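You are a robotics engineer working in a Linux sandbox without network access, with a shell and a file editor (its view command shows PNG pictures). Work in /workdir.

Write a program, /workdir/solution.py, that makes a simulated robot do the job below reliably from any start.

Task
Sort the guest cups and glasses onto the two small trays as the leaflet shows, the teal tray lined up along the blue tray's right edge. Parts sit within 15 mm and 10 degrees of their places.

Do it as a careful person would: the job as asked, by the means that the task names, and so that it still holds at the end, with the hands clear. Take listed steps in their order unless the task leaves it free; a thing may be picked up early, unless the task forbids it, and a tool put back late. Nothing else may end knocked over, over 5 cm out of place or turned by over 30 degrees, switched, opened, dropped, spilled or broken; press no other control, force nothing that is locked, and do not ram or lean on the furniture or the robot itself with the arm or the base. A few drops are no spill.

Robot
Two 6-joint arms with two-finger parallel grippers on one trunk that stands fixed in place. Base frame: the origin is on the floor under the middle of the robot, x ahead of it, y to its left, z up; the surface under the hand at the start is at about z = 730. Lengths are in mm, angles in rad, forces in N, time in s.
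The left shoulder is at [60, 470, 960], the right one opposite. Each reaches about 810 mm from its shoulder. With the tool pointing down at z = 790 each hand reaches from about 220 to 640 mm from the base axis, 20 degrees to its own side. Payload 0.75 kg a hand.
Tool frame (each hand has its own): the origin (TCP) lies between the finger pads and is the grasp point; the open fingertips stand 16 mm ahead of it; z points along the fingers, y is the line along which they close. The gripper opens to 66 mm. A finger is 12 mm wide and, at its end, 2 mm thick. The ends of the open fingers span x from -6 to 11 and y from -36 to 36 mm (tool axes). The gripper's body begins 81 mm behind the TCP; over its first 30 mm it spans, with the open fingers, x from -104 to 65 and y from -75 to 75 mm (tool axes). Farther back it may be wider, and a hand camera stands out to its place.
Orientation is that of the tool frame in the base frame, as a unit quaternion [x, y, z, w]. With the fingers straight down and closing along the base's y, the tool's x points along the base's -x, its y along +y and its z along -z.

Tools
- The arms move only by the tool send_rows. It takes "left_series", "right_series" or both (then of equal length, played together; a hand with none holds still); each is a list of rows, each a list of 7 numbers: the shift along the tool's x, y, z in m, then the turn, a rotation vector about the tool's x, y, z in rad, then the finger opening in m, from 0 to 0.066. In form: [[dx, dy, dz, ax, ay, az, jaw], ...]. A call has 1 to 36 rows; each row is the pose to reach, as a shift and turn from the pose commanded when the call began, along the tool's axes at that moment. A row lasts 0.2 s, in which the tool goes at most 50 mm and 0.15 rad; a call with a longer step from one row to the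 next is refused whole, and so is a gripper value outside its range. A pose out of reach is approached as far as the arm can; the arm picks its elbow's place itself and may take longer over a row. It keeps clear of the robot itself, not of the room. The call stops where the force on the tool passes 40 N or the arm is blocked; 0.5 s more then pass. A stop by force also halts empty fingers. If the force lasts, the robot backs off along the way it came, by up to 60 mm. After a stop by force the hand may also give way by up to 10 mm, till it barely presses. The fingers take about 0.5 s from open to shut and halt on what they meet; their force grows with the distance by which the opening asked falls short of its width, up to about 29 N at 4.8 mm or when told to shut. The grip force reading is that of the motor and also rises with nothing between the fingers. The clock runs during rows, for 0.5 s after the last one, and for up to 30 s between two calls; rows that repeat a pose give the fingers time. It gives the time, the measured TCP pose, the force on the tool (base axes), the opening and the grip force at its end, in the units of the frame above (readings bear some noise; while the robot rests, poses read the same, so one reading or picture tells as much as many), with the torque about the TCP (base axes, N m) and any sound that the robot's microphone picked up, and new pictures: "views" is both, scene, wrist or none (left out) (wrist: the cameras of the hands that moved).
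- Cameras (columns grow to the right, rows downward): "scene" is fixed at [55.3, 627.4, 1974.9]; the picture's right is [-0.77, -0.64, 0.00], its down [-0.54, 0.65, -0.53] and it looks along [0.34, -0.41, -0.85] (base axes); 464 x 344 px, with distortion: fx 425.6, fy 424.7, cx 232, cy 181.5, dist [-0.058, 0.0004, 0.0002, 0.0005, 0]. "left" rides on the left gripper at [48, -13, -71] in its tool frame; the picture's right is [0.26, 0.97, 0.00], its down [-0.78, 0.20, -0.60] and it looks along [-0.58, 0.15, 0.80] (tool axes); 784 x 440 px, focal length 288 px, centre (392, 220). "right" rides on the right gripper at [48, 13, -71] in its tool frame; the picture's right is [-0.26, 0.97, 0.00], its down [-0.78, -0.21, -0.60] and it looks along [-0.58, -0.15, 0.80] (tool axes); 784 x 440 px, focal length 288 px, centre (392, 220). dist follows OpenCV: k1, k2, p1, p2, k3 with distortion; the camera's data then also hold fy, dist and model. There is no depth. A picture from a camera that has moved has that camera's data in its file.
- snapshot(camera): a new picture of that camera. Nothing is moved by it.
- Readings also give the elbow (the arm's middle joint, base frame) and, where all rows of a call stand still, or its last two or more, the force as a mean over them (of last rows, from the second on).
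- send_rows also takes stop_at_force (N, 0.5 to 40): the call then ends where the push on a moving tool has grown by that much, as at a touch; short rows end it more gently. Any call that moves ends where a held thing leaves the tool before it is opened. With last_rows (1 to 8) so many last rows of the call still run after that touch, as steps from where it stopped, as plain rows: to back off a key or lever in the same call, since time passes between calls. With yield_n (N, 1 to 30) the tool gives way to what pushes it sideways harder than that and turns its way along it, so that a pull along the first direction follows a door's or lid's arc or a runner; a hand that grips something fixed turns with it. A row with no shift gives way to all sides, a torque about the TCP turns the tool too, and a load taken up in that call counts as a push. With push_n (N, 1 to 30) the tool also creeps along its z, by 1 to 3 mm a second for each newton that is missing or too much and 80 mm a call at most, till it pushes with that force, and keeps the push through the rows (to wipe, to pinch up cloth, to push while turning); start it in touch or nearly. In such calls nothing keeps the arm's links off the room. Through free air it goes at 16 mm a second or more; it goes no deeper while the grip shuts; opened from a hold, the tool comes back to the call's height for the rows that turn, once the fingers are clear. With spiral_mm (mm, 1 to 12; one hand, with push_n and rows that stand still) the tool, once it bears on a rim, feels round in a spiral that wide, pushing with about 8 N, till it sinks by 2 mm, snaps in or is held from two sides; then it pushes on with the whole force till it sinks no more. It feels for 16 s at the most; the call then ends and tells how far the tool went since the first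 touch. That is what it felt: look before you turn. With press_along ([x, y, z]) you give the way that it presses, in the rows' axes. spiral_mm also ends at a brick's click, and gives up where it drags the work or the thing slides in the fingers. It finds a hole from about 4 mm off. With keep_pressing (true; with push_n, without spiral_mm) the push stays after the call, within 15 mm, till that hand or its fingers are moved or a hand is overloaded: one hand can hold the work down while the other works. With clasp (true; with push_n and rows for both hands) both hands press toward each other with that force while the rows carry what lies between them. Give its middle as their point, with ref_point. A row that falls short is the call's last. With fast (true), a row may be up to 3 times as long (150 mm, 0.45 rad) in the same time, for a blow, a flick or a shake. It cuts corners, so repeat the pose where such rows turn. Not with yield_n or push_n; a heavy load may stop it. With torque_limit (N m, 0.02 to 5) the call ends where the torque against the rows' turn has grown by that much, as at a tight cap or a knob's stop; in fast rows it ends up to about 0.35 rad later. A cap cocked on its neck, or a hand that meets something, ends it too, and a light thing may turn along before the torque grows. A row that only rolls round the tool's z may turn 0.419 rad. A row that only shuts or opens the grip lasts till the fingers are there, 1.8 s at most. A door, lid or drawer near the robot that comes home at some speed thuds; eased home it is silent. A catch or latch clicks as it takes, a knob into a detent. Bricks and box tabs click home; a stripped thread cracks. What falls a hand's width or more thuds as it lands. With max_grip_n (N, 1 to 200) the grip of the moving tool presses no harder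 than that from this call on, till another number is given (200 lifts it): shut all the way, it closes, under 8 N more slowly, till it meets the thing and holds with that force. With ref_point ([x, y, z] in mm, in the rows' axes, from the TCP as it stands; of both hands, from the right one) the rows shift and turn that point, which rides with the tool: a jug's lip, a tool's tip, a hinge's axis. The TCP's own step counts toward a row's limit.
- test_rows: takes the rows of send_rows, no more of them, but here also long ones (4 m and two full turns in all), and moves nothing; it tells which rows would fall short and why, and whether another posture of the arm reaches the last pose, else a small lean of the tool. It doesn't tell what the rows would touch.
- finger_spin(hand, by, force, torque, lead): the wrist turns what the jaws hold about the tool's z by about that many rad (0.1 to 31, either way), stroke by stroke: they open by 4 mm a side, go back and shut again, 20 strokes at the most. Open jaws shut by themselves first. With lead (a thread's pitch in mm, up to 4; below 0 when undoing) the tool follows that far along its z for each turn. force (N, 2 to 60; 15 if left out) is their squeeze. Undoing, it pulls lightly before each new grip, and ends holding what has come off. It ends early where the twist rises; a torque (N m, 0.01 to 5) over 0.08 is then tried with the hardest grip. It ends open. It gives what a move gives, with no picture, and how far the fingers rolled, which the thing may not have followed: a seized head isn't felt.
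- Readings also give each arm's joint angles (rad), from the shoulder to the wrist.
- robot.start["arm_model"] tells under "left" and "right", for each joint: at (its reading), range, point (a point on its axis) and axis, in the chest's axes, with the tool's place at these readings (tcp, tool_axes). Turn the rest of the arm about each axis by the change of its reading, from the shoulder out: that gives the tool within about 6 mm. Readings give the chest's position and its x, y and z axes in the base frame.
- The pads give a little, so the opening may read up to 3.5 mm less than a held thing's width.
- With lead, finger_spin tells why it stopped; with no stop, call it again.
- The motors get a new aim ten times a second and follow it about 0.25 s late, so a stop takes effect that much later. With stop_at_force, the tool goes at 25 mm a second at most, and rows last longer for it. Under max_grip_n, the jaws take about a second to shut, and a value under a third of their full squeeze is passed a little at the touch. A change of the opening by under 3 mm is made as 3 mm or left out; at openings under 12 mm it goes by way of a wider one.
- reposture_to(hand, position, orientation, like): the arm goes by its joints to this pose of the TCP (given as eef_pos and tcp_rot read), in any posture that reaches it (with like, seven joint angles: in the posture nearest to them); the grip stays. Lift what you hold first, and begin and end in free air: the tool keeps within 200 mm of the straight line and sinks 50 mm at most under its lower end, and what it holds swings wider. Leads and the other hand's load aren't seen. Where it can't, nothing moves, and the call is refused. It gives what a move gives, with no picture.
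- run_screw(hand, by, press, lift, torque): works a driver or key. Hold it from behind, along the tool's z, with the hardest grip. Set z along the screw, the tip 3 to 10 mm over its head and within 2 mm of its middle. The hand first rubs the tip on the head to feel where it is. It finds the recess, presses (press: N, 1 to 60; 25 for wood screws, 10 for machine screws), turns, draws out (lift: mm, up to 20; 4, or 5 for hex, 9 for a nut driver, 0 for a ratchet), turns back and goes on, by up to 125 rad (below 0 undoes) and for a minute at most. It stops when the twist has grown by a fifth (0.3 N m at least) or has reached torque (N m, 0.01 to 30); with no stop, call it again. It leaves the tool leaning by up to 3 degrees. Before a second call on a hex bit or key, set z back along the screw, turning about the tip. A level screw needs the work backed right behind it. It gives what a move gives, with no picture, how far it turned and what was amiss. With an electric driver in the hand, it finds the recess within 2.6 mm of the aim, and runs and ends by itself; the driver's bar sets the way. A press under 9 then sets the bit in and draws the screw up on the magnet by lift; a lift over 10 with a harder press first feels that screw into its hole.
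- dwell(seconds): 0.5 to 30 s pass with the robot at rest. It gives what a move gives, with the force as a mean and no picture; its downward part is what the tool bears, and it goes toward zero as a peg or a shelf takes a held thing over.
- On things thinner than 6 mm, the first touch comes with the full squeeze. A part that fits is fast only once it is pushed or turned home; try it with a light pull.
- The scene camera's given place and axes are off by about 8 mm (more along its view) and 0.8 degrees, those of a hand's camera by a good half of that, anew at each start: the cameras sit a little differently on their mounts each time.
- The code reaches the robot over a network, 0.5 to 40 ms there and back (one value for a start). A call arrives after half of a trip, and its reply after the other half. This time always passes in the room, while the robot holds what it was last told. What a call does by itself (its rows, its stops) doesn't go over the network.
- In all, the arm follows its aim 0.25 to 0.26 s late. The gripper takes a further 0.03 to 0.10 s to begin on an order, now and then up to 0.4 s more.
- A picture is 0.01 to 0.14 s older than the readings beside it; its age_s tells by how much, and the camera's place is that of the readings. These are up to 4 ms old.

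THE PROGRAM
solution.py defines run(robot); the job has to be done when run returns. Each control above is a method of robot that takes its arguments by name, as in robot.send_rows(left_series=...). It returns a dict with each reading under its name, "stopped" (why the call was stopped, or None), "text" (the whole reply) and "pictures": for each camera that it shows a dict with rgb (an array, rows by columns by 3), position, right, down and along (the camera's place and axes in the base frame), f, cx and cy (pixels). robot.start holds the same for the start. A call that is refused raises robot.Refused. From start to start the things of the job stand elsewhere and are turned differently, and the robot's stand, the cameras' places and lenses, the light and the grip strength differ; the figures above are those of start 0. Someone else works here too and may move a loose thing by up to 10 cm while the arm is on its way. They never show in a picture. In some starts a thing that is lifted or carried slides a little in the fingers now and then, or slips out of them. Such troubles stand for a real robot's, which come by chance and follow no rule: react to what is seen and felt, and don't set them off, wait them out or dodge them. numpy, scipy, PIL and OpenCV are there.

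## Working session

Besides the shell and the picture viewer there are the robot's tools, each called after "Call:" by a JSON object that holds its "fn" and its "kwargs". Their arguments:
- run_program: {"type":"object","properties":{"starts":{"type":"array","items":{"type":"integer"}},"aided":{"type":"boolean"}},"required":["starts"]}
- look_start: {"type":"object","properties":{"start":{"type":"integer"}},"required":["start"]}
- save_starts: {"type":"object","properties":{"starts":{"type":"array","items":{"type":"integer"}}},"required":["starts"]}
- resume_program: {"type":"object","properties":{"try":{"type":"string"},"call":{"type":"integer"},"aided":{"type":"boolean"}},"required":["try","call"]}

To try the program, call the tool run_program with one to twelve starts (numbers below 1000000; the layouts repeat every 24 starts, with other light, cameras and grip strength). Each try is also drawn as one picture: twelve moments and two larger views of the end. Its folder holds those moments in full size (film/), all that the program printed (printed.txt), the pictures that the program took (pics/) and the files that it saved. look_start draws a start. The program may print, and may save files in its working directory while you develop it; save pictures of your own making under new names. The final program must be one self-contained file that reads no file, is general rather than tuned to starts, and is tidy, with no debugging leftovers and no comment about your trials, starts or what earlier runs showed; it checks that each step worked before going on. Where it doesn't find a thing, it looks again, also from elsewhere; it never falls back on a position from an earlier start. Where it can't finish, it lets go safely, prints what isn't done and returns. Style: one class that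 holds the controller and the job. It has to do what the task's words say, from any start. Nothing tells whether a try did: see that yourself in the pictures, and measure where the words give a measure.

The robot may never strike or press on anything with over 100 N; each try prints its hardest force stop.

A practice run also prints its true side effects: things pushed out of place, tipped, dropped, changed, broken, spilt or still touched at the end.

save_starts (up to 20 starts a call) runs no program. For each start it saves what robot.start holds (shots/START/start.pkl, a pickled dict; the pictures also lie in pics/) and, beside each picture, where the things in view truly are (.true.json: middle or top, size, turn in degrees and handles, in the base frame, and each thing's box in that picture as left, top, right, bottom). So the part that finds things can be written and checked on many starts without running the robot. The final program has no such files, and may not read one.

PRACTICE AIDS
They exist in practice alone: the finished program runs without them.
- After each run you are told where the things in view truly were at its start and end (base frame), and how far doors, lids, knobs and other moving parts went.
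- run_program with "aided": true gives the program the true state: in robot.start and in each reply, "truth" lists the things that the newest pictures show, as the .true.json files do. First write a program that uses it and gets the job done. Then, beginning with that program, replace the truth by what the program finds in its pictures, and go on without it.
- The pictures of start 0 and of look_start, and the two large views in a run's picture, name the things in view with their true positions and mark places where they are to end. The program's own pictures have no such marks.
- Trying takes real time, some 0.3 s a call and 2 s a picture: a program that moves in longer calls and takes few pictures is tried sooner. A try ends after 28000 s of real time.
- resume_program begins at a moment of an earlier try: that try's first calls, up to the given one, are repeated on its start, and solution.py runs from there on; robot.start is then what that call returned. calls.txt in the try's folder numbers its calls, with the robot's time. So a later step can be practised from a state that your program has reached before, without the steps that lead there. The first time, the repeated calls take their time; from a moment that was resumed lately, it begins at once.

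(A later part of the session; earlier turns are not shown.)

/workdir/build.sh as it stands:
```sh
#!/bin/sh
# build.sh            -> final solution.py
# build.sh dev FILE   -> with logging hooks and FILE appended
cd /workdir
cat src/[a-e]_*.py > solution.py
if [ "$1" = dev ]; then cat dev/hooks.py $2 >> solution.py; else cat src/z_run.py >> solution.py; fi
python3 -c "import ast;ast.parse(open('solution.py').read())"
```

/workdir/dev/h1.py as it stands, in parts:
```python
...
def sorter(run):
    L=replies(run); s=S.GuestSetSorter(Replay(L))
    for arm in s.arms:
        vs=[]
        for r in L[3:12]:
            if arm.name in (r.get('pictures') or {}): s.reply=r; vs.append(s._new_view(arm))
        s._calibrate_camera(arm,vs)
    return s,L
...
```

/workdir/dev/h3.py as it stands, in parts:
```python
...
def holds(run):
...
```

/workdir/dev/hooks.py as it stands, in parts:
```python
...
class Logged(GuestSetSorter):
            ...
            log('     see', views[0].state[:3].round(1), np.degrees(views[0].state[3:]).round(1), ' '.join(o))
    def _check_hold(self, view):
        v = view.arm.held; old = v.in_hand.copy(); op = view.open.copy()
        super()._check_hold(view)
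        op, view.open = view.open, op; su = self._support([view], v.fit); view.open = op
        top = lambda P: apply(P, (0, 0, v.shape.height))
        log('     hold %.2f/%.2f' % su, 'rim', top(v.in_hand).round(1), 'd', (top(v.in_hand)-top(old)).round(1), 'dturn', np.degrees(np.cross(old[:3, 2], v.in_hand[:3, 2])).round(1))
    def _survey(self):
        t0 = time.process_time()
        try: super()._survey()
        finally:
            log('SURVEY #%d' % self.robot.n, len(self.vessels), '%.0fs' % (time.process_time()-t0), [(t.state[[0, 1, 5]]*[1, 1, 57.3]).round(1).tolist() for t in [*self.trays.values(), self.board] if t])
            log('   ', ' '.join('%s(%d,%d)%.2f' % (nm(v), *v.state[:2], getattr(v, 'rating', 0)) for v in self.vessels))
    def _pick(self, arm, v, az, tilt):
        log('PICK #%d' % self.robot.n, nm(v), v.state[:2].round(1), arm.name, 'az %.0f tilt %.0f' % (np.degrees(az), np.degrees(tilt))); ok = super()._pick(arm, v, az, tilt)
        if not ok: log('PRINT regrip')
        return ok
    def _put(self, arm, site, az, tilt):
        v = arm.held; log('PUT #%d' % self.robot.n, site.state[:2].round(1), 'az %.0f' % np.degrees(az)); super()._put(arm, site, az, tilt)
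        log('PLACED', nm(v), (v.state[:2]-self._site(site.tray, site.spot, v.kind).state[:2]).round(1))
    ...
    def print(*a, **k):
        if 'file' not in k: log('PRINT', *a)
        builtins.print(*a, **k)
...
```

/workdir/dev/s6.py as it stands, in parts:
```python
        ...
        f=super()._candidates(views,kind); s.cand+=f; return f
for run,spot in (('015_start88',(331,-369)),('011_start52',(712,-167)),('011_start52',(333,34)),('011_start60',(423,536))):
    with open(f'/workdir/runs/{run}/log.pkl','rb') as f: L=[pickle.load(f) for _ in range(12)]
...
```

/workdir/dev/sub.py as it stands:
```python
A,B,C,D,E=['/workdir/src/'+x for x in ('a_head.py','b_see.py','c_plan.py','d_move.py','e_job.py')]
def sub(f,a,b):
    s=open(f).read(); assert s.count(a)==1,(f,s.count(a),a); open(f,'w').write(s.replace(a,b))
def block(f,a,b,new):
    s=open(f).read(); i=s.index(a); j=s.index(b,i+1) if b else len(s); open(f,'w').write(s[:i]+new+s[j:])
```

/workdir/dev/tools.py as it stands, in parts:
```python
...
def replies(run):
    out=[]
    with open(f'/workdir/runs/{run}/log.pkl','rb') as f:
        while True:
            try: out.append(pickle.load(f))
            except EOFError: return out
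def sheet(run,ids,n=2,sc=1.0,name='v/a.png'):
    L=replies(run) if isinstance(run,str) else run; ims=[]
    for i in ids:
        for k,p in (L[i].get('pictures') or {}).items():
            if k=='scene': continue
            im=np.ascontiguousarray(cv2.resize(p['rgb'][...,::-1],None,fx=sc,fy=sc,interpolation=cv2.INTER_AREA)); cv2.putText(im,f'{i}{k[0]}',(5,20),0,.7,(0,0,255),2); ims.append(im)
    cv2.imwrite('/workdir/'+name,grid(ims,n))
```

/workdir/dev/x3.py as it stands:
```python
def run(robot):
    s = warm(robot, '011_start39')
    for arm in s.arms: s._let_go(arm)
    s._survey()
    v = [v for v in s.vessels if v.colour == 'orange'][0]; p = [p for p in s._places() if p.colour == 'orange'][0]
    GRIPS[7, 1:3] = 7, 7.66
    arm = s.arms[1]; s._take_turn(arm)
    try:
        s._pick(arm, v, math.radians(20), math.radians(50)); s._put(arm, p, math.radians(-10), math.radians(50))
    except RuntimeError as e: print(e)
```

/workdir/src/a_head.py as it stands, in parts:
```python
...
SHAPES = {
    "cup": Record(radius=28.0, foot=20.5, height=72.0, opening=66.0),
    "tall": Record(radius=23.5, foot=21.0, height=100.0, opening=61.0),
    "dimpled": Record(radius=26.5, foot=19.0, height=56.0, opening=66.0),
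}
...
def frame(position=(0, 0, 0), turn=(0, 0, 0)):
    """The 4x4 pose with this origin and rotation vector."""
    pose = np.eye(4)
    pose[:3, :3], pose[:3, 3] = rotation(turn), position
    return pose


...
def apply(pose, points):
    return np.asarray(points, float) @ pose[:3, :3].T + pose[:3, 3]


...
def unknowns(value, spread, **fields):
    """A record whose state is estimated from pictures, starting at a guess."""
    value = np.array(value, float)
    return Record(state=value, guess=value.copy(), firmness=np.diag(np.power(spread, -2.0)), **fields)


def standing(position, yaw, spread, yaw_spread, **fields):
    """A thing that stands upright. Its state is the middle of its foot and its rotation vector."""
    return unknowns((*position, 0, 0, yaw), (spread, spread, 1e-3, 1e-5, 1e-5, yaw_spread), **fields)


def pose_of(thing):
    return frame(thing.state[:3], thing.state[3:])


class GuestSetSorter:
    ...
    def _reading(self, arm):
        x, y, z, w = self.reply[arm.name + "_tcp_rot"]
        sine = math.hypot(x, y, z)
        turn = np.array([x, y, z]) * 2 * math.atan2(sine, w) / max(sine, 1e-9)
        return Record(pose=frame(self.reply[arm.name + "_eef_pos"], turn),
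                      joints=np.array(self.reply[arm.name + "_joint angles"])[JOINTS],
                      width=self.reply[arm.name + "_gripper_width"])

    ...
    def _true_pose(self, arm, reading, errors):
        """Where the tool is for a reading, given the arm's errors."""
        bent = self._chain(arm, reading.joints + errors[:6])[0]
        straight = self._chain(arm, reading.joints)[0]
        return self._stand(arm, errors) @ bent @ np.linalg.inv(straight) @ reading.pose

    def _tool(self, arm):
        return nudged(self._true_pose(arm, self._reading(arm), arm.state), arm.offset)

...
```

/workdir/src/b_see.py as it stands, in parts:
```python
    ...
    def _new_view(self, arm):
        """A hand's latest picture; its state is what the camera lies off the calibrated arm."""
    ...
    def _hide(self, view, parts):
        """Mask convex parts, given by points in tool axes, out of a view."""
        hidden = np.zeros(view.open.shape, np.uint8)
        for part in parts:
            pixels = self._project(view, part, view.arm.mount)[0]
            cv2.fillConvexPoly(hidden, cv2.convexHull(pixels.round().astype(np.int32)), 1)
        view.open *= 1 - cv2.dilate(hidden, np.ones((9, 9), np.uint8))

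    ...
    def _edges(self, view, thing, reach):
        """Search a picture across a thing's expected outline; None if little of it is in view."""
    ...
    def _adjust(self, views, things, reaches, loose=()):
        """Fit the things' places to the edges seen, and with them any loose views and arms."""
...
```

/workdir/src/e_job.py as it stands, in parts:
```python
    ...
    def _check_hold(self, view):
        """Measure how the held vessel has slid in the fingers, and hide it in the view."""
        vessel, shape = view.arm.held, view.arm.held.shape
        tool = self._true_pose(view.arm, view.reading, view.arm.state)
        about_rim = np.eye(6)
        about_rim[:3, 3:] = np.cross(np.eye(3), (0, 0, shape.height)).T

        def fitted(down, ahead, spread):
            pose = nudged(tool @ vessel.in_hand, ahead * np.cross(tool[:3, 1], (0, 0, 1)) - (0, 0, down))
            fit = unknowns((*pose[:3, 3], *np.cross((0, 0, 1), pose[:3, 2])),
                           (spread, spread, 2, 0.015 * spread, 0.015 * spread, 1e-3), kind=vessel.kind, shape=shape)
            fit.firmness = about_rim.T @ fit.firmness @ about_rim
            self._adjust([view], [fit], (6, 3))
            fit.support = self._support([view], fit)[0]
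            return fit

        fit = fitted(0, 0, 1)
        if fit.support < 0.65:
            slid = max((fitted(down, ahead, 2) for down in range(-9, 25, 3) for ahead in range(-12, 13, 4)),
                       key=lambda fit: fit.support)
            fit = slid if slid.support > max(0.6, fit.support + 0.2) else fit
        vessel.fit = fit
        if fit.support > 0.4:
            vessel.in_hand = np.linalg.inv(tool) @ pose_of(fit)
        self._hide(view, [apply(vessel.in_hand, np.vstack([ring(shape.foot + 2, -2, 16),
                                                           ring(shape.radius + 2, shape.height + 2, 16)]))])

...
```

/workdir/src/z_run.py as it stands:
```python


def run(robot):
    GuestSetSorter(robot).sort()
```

```bash
cd /workdir && export OMP_NUM_THREADS=1 && python3 - <<'P'
import sys; sys.path.insert(0,'dev')
from sub import *
block(E,"    def _check_hold(self, view):","        vessel.fit = fit",'''    def _check_hold(self, view):
        """Measure how far the held vessel has slid in the fingers, and hide it in the view."""
        vessel, shape = view.arm.held, view.arm.held.shape
        tool = self._true_pose(view.arm, view.reading, view.arm.state)

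        def fitted(slid):
            pose = tool @ vessel.in_hand @ frame((0, 0, -slid))
            looseness = 1 + abs(slid) / 15
            fit = unknowns((*pose[:3, 3], *np.cross((0, 0, 1), pose[:3, 2])),
                           (looseness, looseness, 2, 0.015 * looseness, 0.015 * looseness, 1e-3),
                           kind=vessel.kind, shape=shape)
            self._adjust([view], [fit], (6, 3))
            edges = self._edges(view, fit, 3)
            fit.score = (edges.hits / edges.count if edges else 0) - 0.15 * (slid > 0) - 0.3 * (slid < 0)
            return fit

        fit = max(map(fitted, range(-6, 25, 3)), key=lambda fit: fit.score)
''')
sub(E,"        if fit.support > 0.4:","        if fit.score > 0.38:")
P
./build.sh dev; cat > dev/h8.py <<'P'
"""offline: the real _check_hold over all recorded holds"""
import sys,glob,os; sys.path.insert(0,'/workdir/dev')
from h3 import *
n=0
for d in sorted(glob.glob('/workdir/runs/01[1256]_*')):
    run=d.split('/')[-1]
    if run=='015_start72': continue
    s,L=sorter(run); G=[]
    for h in holds(run):
        arm=s.arms[h.arm]; sh=S.SHAPES[h.kind]; s.reply=L[h.call]; T=s._tool(arm)
        if h.k==1:
            v=S.standing((0,0,0),0,1,1,kind=h.kind,shape=sh); P=np.linalg.inv(T)@S.frame(); P[:3,3]=h.rim-h.d-P[:3,2]*sh.height; v.in_hand=P.copy(); G.append([h])
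        arm.held=v; view=s._new_view(arm); s._check_hold(view); arm.held=None
        dd=T[:3,:3]@(S.apply(v.in_hand,(0,0,sh.height))-S.apply(P,(0,0,sh.height))); ff=T[:3,:3]@(v.in_hand-P)[:3,3]; fwd=np.cross(T[:3,1],(0,0,1))
        G[-1].append((v.fit.score,-dd[2],dd@fwd,ff@fwd))
    for h,*g in G:
        n+=1
        if max(max(np.hypot(*c[1:3]),abs(c[3])) for c in g)>4.5: print(run[:3],run[9:],h.call,h.name,int(h.tilt),' | '.join('%.2f %d,%d,%d'%(c[0],*np.round(c[1:])) for c in g))
print(n)
P
time python3 dev/h8.py
```

```text
011 26 143 greeD 12 0.52 0,1,0 | 0.56 11,1,0 | 0.75 10,1,0
011 30 31 pinkD 39 0.41 -1,0,0 | 0.47 6,-3,0 | 0.80 5,-4,0
011 30 47 blueD 31 0.85 -1,0,0 | 0.53 -7,-1,0 | 0.75 -7,-2,-1
011 60 216 pinkC 39 0.53 -1,0,0 | 0.47 -9,0,1 | 0.79 -9,0,1
011 66 128 cleaT 50 0.47 0,3,0 | 0.80 0,4,0 | 0.80 0,6,0
012 39 191 blacC 0 0.58 0,0,0 | 0.84 -5,-1,-1 | 0.81 -4,-1,-2
012 39 204 pinkC 39 0.97 -1,-1,-1 | 0.83 -2,-3,-2 | 0.86 -2,-4,-2
012 45 180 pinkD 0 0.82 9,-1,-1 | 0.97 9,-1,0 | 0.93 9,-1,0
012 49 105 pinkD 45 0.57 0,1,0 | 0.70 0,1,0 | 0.59 -4,3,0
012 49 165 oranD 54 0.45 1,3,0 | 0.91 1,5,0 | 0.91 1,6,0
012 52 103 oranD 45 0.41 0,1,0 | 0.39 0,2,0 | 0.55 9,2,0
012 53 122 pinkC 50 0.53 5,0,0 | 0.54 0,-1,-1 | 0.97 0,-2,-1
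012 53 162 cleaT 50 0.41 -1,2,0 | 0.62 1,6,0 | 0.85 1,7,0
012 58 204 blueD 50 0.46 6,-2,0 | 0.25 6,-2,-1 | 0.37 6,-2,-1
015 108 175 greeD 22 0.56 0,-1,0 | 0.77 8,-1,0 | 0.80 8,-1,0
015 114 141 cleaT 0 0.85 1,1,0 | 0.85 3,3,0 | 0.81 4,4,0
015 114 208 cleaT 50 0.65 0,2,0 | 0.76 0,4,0 | 0.79 0,5,0
015 119 214 yellC 31 0.86 -1,-1,-1 | 0.97 -1,-1,-1 | 0.39 -6,0,0
015 88 43 blueC 45 0.93 0,-1,-1 | 0.59 -5,-1,-1 | 0.93 -5,-1,-1
015 88 147 pinkC 39 0.90 -1,0,0 | 0.56 -9,-2,0 | 0.82 -9,-2,0
015 88 208 cleaT 45 0.55 0,3,0 | 0.85 0,5,0 | 0.86 0,6,0
015 91 127 greeD 31 0.56 0,0,0 | 0.85 5,-2,-1 | 0.60 5,-2,0
015 91 229 greeD 12 0.69 0,0,0 | 0.70 -5,2,0 | 1.00 -5,2,0
015 98 233 cleaT 31 0.53 17,2,1 | 0.77 16,1,1 | 0.60 15,0,1
016 121 107 blacC 31 0.53 0,-1,-1 | 0.90 -4,-3,-2 | 0.93 -4,-3,-2
016 123 209 cleaT 45 0.55 0,1,0 | 0.82 0,4,0 | 0.83 0,5,0
016 127 178 cleaT 45 0.49 0,3,0 | 0.85 0,6,0 | 0.82 0,7,0
016 135 203 blueC 12 0.65 0,-3,-2 | 0.68 0,-4,-3 | 0.72 -1,-5,-4
016 72 181 blueD 50 0.47 6,-1,0 | 0.21 6,-2,-1 | 0.48 -1,0,0
016 98 47 pinkC 39 0.93 -1,0,0 | 0.59 -8,0,1 | 0.71 -8,0,2
016 98 106 pinkD 45 0.54 2,2,0 | 0.68 2,3,0 | 0.97 2,6,0
016 98 201 greeD 12 0.67 8,-2,0 | 0.78 8,-2,0 | 0.81 8,-2,0
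735
real	1m45.724s
user	1m41.169s
sys	0m3.939s
```

```bash
cd /workdir && export OMP_NUM_THREADS=1 && python3 - <<'P'
import sys; sys.path.insert(0,'dev')
from sub import *
block(E,"    def _check_hold(self, view):","        self._hide(view, [apply(vessel.in_hand",'''    def _check_hold(self, view):
        """Measure how far the held vessel has slid down in the fingers, and hide it in the view."""
        vessel, shape = view.arm.held, view.arm.held.shape
        pose = self._true_pose(view.arm, view.reading, view.arm.state) @ vessel.in_hand
        fits = []
        for slid in range(-3, 25, 3):
            spread = np.multiply((1, 1, 2, 0.015, 0.015, 1e-3), 1 + abs(slid) / 15)
            fit = unknowns((*apply(pose, (0, 0, -slid)), *np.cross((0, 0, 1), pose[:3, 2])), spread,
                           kind=vessel.kind, shape=shape)
            self._adjust([view], [fit], (6, 3))
            edges = self._edges(view, fit, 3)
            fits.append(((edges.hits / edges.count if edges else 0) - 0.15 * bool(slid), fit))
        score, fit = max(fits, key=lambda pair: pair[0])
        vessel.fit = fit; fit.score = score
        if score > 0.38:
            vessel.in_hand = vessel.in_hand @ frame((0, 0, (np.linalg.inv(pose) @ pose_of(fit))[2, 3]))
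''')
P
./build.sh dev; python3 dev/h8.py
```

```text
011 26 32 blueC 50 0.94 -1,0,0 | 0.68 0,0,0 | 0.72 -5,0,0
011 26 143 greeD 12 0.52 0,0,0 | 0.53 11,0,0 | 0.82 10,0,0
011 30 31 pinkD 39 0.41 -1,0,0 | 0.58 6,0,0 | 0.52 4,0,0
012 45 180 pinkD 0 0.82 9,0,0 | 0.93 9,0,0 | 0.86 9,0,0
012 53 122 pinkC 50 0.53 5,0,0 | 0.30 5,0,0 | 0.37 5,0,0
012 53 187 oranD 45 0.53 5,0,0 | 0.25 5,0,0 | 0.46 6,0,0
012 58 204 blueD 50 0.46 6,0,0 | 0.39 6,-1,-1 | 0.25 6,-1,-1
015 108 175 greeD 22 0.56 0,0,0 | 0.77 8,0,0 | 0.76 8,0,0
015 119 214 yellC 31 0.86 -1,0,0 | 0.90 -1,0,0 | 0.57 -6,0,0
015 88 43 blueC 45 0.93 0,0,0 | 0.78 -4,0,0 | 0.93 -5,0,0
015 91 127 greeD 31 0.56 0,0,0 | 0.73 5,0,0 | 0.56 5,0,0
015 98 233 cleaT 31 0.49 17,0,0 | 0.69 16,0,0 | 0.76 15,0,0
016 135 203 blueC 12 0.65 0,0,0 | 0.58 1,0,0 | 0.53 22,0,0
016 135 216 greeD 39 0.46 -2,0,0 | 0.60 -3,0,0 | 0.52 -5,0,0
016 72 181 blueD 50 0.43 6,0,0 | 0.15 6,0,0 | 0.33 6,0,0
016 98 201 greeD 12 0.71 8,0,0 | 0.81 8,0,0 | 0.70 8,0,0
735
```

```bash
cd /workdir && export OMP_NUM_THREADS=1 && python3 - <<'P'
import sys; sys.path.insert(0,'dev')
from sub import *
sub(E,"- 0.15 * bool(slid), fit))","- 0.1 * bool(slid) - abs(slid) / 150, fit))")
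from tools import *
import numpy as np
for run,k in (('016_start124',263),('015_start88',79),('011_start39',91)):
    L=replies(run)
    for j in range(k-3,k+2):
        r=L[j]
        if r.get('stopped'):
            h='left' if 'left_series' in r['args'] else 'right'; rows=np.array(r['args'][h+'_series'])
            print(run,j,'t',[L[i]['t'] for i in range(j-3,j+1)],'from',L[j-1][h+'_eef_pos'],'to',r[h+'_eef_pos'],r[h+'_gripper_width'],r['text'].split('\n')[0][:80]); print((np.linalg.norm(rows[:10,:3],axis=1)*1000).round())
L=replies('016_start124'); sheet(L,[262,270,271,272],2,.75)
P
grep -B12 -A3 STOP runs/016_start124/out.txt | cut -c1-180
```

```text
016_start124 263 t [671.7, 673.4, 675.3, 678.4] from [600.7, -397.2, 842.7] to [598.1, -391.9, 951.4] 0.0 t: 678.4
[ 27.  45.  63.  81.  99. 117. 114. 119. 128. 139.]
015_start88 79 t [208.3, 210.3, 212.3, 215.3] from [593.5, 463.7, 845.8] to [599.6, 381.5, 914.1] 12.2 t: 215.3
[ 25.  42.  59.  76.  70.  76.  89. 104. 121. 138.]
011_start39 91 t [233.7, 235.5, 237.5, 240.8] from [758.6, -256.1, 801.7] to [703.2, -223.7, 882.9] 11.5 t: 240.8
[ 20.  37.  61.  77.  93.  88.  94. 103. 115. 128.]
PLACED cleaT [-1.   1.2]
PICK #257 cleaT [ 602.7 -392.3] right az -20 tilt 39
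  #258 t667 r [ 539 -369  875] err [-0.1  1.1 -0. ] [ 0.3 -0.   0.2] F [ 0  0 -2] w 60.6
     see [-0.3  0.2 -0.3] [0. 0. 0.] *cleaT 0.82/1.00 d0.5
  #259 t670 r [ 600 -392  857] err [-0.3  1.5  0.6] [ 0.2 -0.2 -0.1] F [-1  1 -1] w 60.6
     see [-0.5  0.1 -0.9] [-0.  0. -0.] *cleaT 0.72/1.00 d0.1
  #260 t672 r [ 600 -392  822] err [ 0.3  0.5 -0.3] [ 0.3  0.  -0.2] F [-1  0 -1] w 60.6
  #261 grip 0 -> 45.0 16.6 [ 601.2 -391.2  822.2]
  #262 t675 r [ 601 -391  847] err [ 0.6 -0.1 -1.9] [-0.2  0.1 -0. ] F [ 3  1 -2] w 45.0
     hold 0.67/0.44 rim [-7.2  0.1 -5.8] d [-0.8 -0.6 -1. ] dturn [ 0.5 -0.5 -0.4]
     see [0. 0. 0.] [0. 0. 0.] 
PUT #262 [427.7 120.1] az 60
  #264 STOP the arm stopped short: stopped in row 7 (right hand): the held thing left the tool; the commanded pose is now the measured one | stopped in row 7 (right hand): the held
PRINT Looking again: the arm stopped short: stopped in row 7 (right hand): the held thing left the tool; the commanded pose is now the measured one
  #265 grip 66.0 -> 65.9 0.0 [ 598.5 -389.   950.7]
  #266 t684 r [ 290 -370 1000] err [ 1.3 -0.4  1.2] [ 0.2 -0.4 -0.4] F [6 2 2] w 65.9
```

View /workdir/v/a.png

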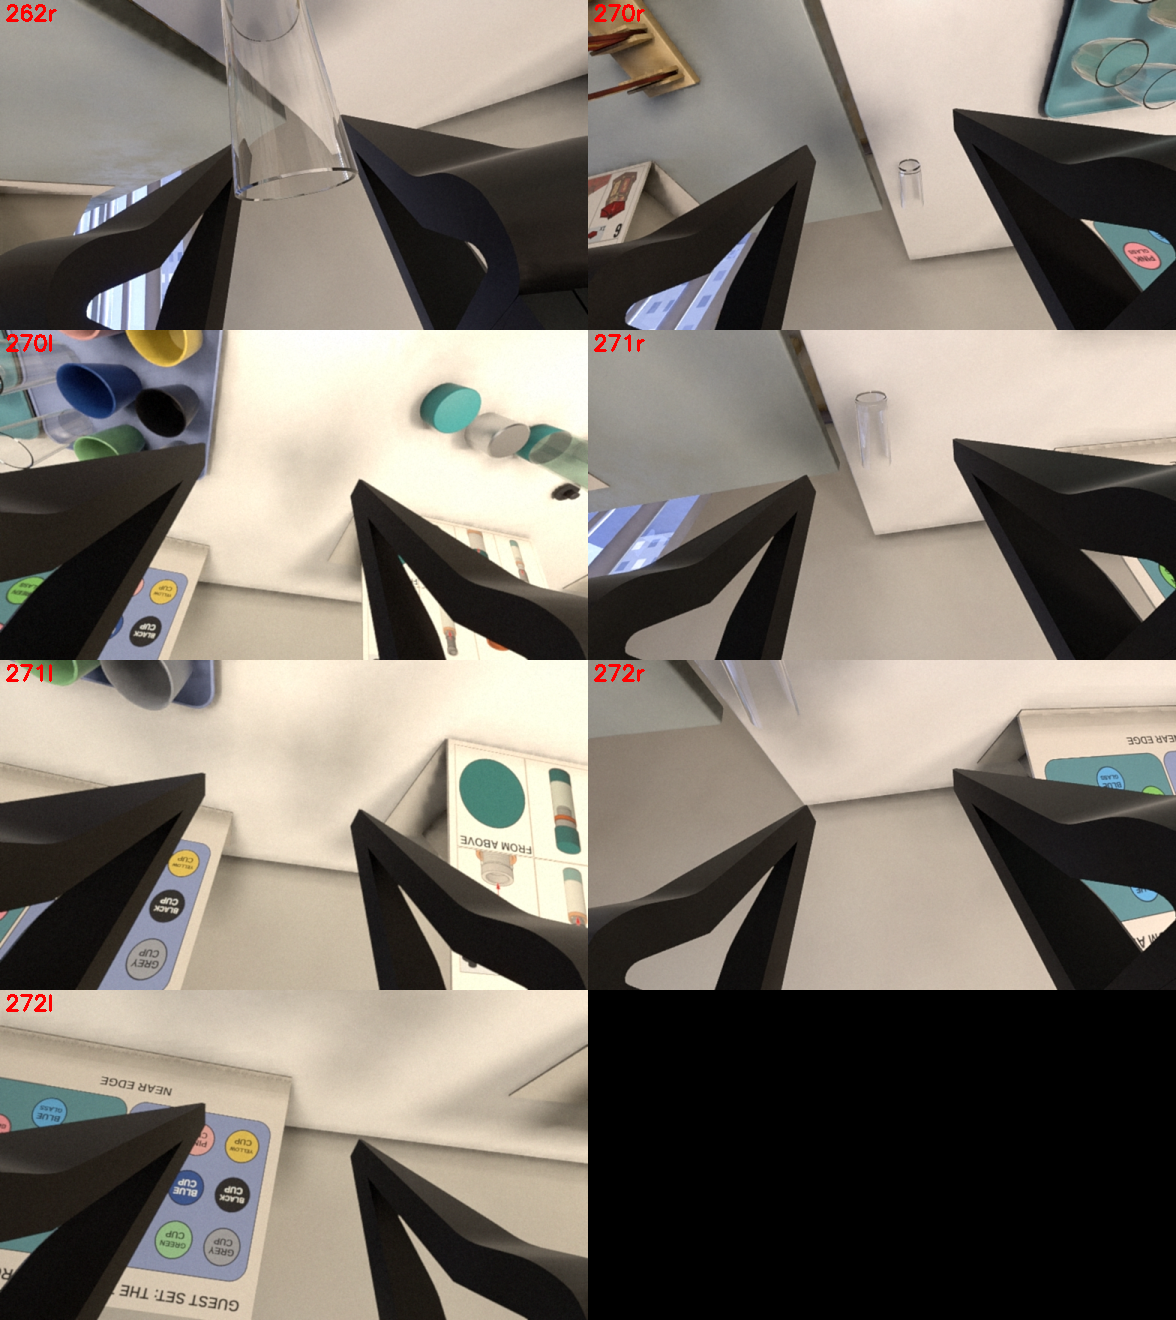

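```bash
cd /workdir && ls && wc -l src/* && cat build.sh
```

```text
build.sh
dev
pics
runs
shots
solution.py
src
start0
v
  278 src/a_head.py
  439 src/b_see.py
  170 src/c_plan.py
  119 src/d_move.py
  313 src/e_job.py
    4 src/z_run.py
 1323 total
#!/bin/sh
# build.sh            -> final solution.py
# build.sh dev FILE   -> with logging hooks and FILE appended
cd /workdir
cat src/[a-e]_*.py > solution.py
if [ "$1" = dev ]; then cat dev/hooks.py $2 >> solution.py; else cat src/z_run.py >> solution.py; fi
python3 -c "import ast;ast.parse(open('solution.py').read())"
```

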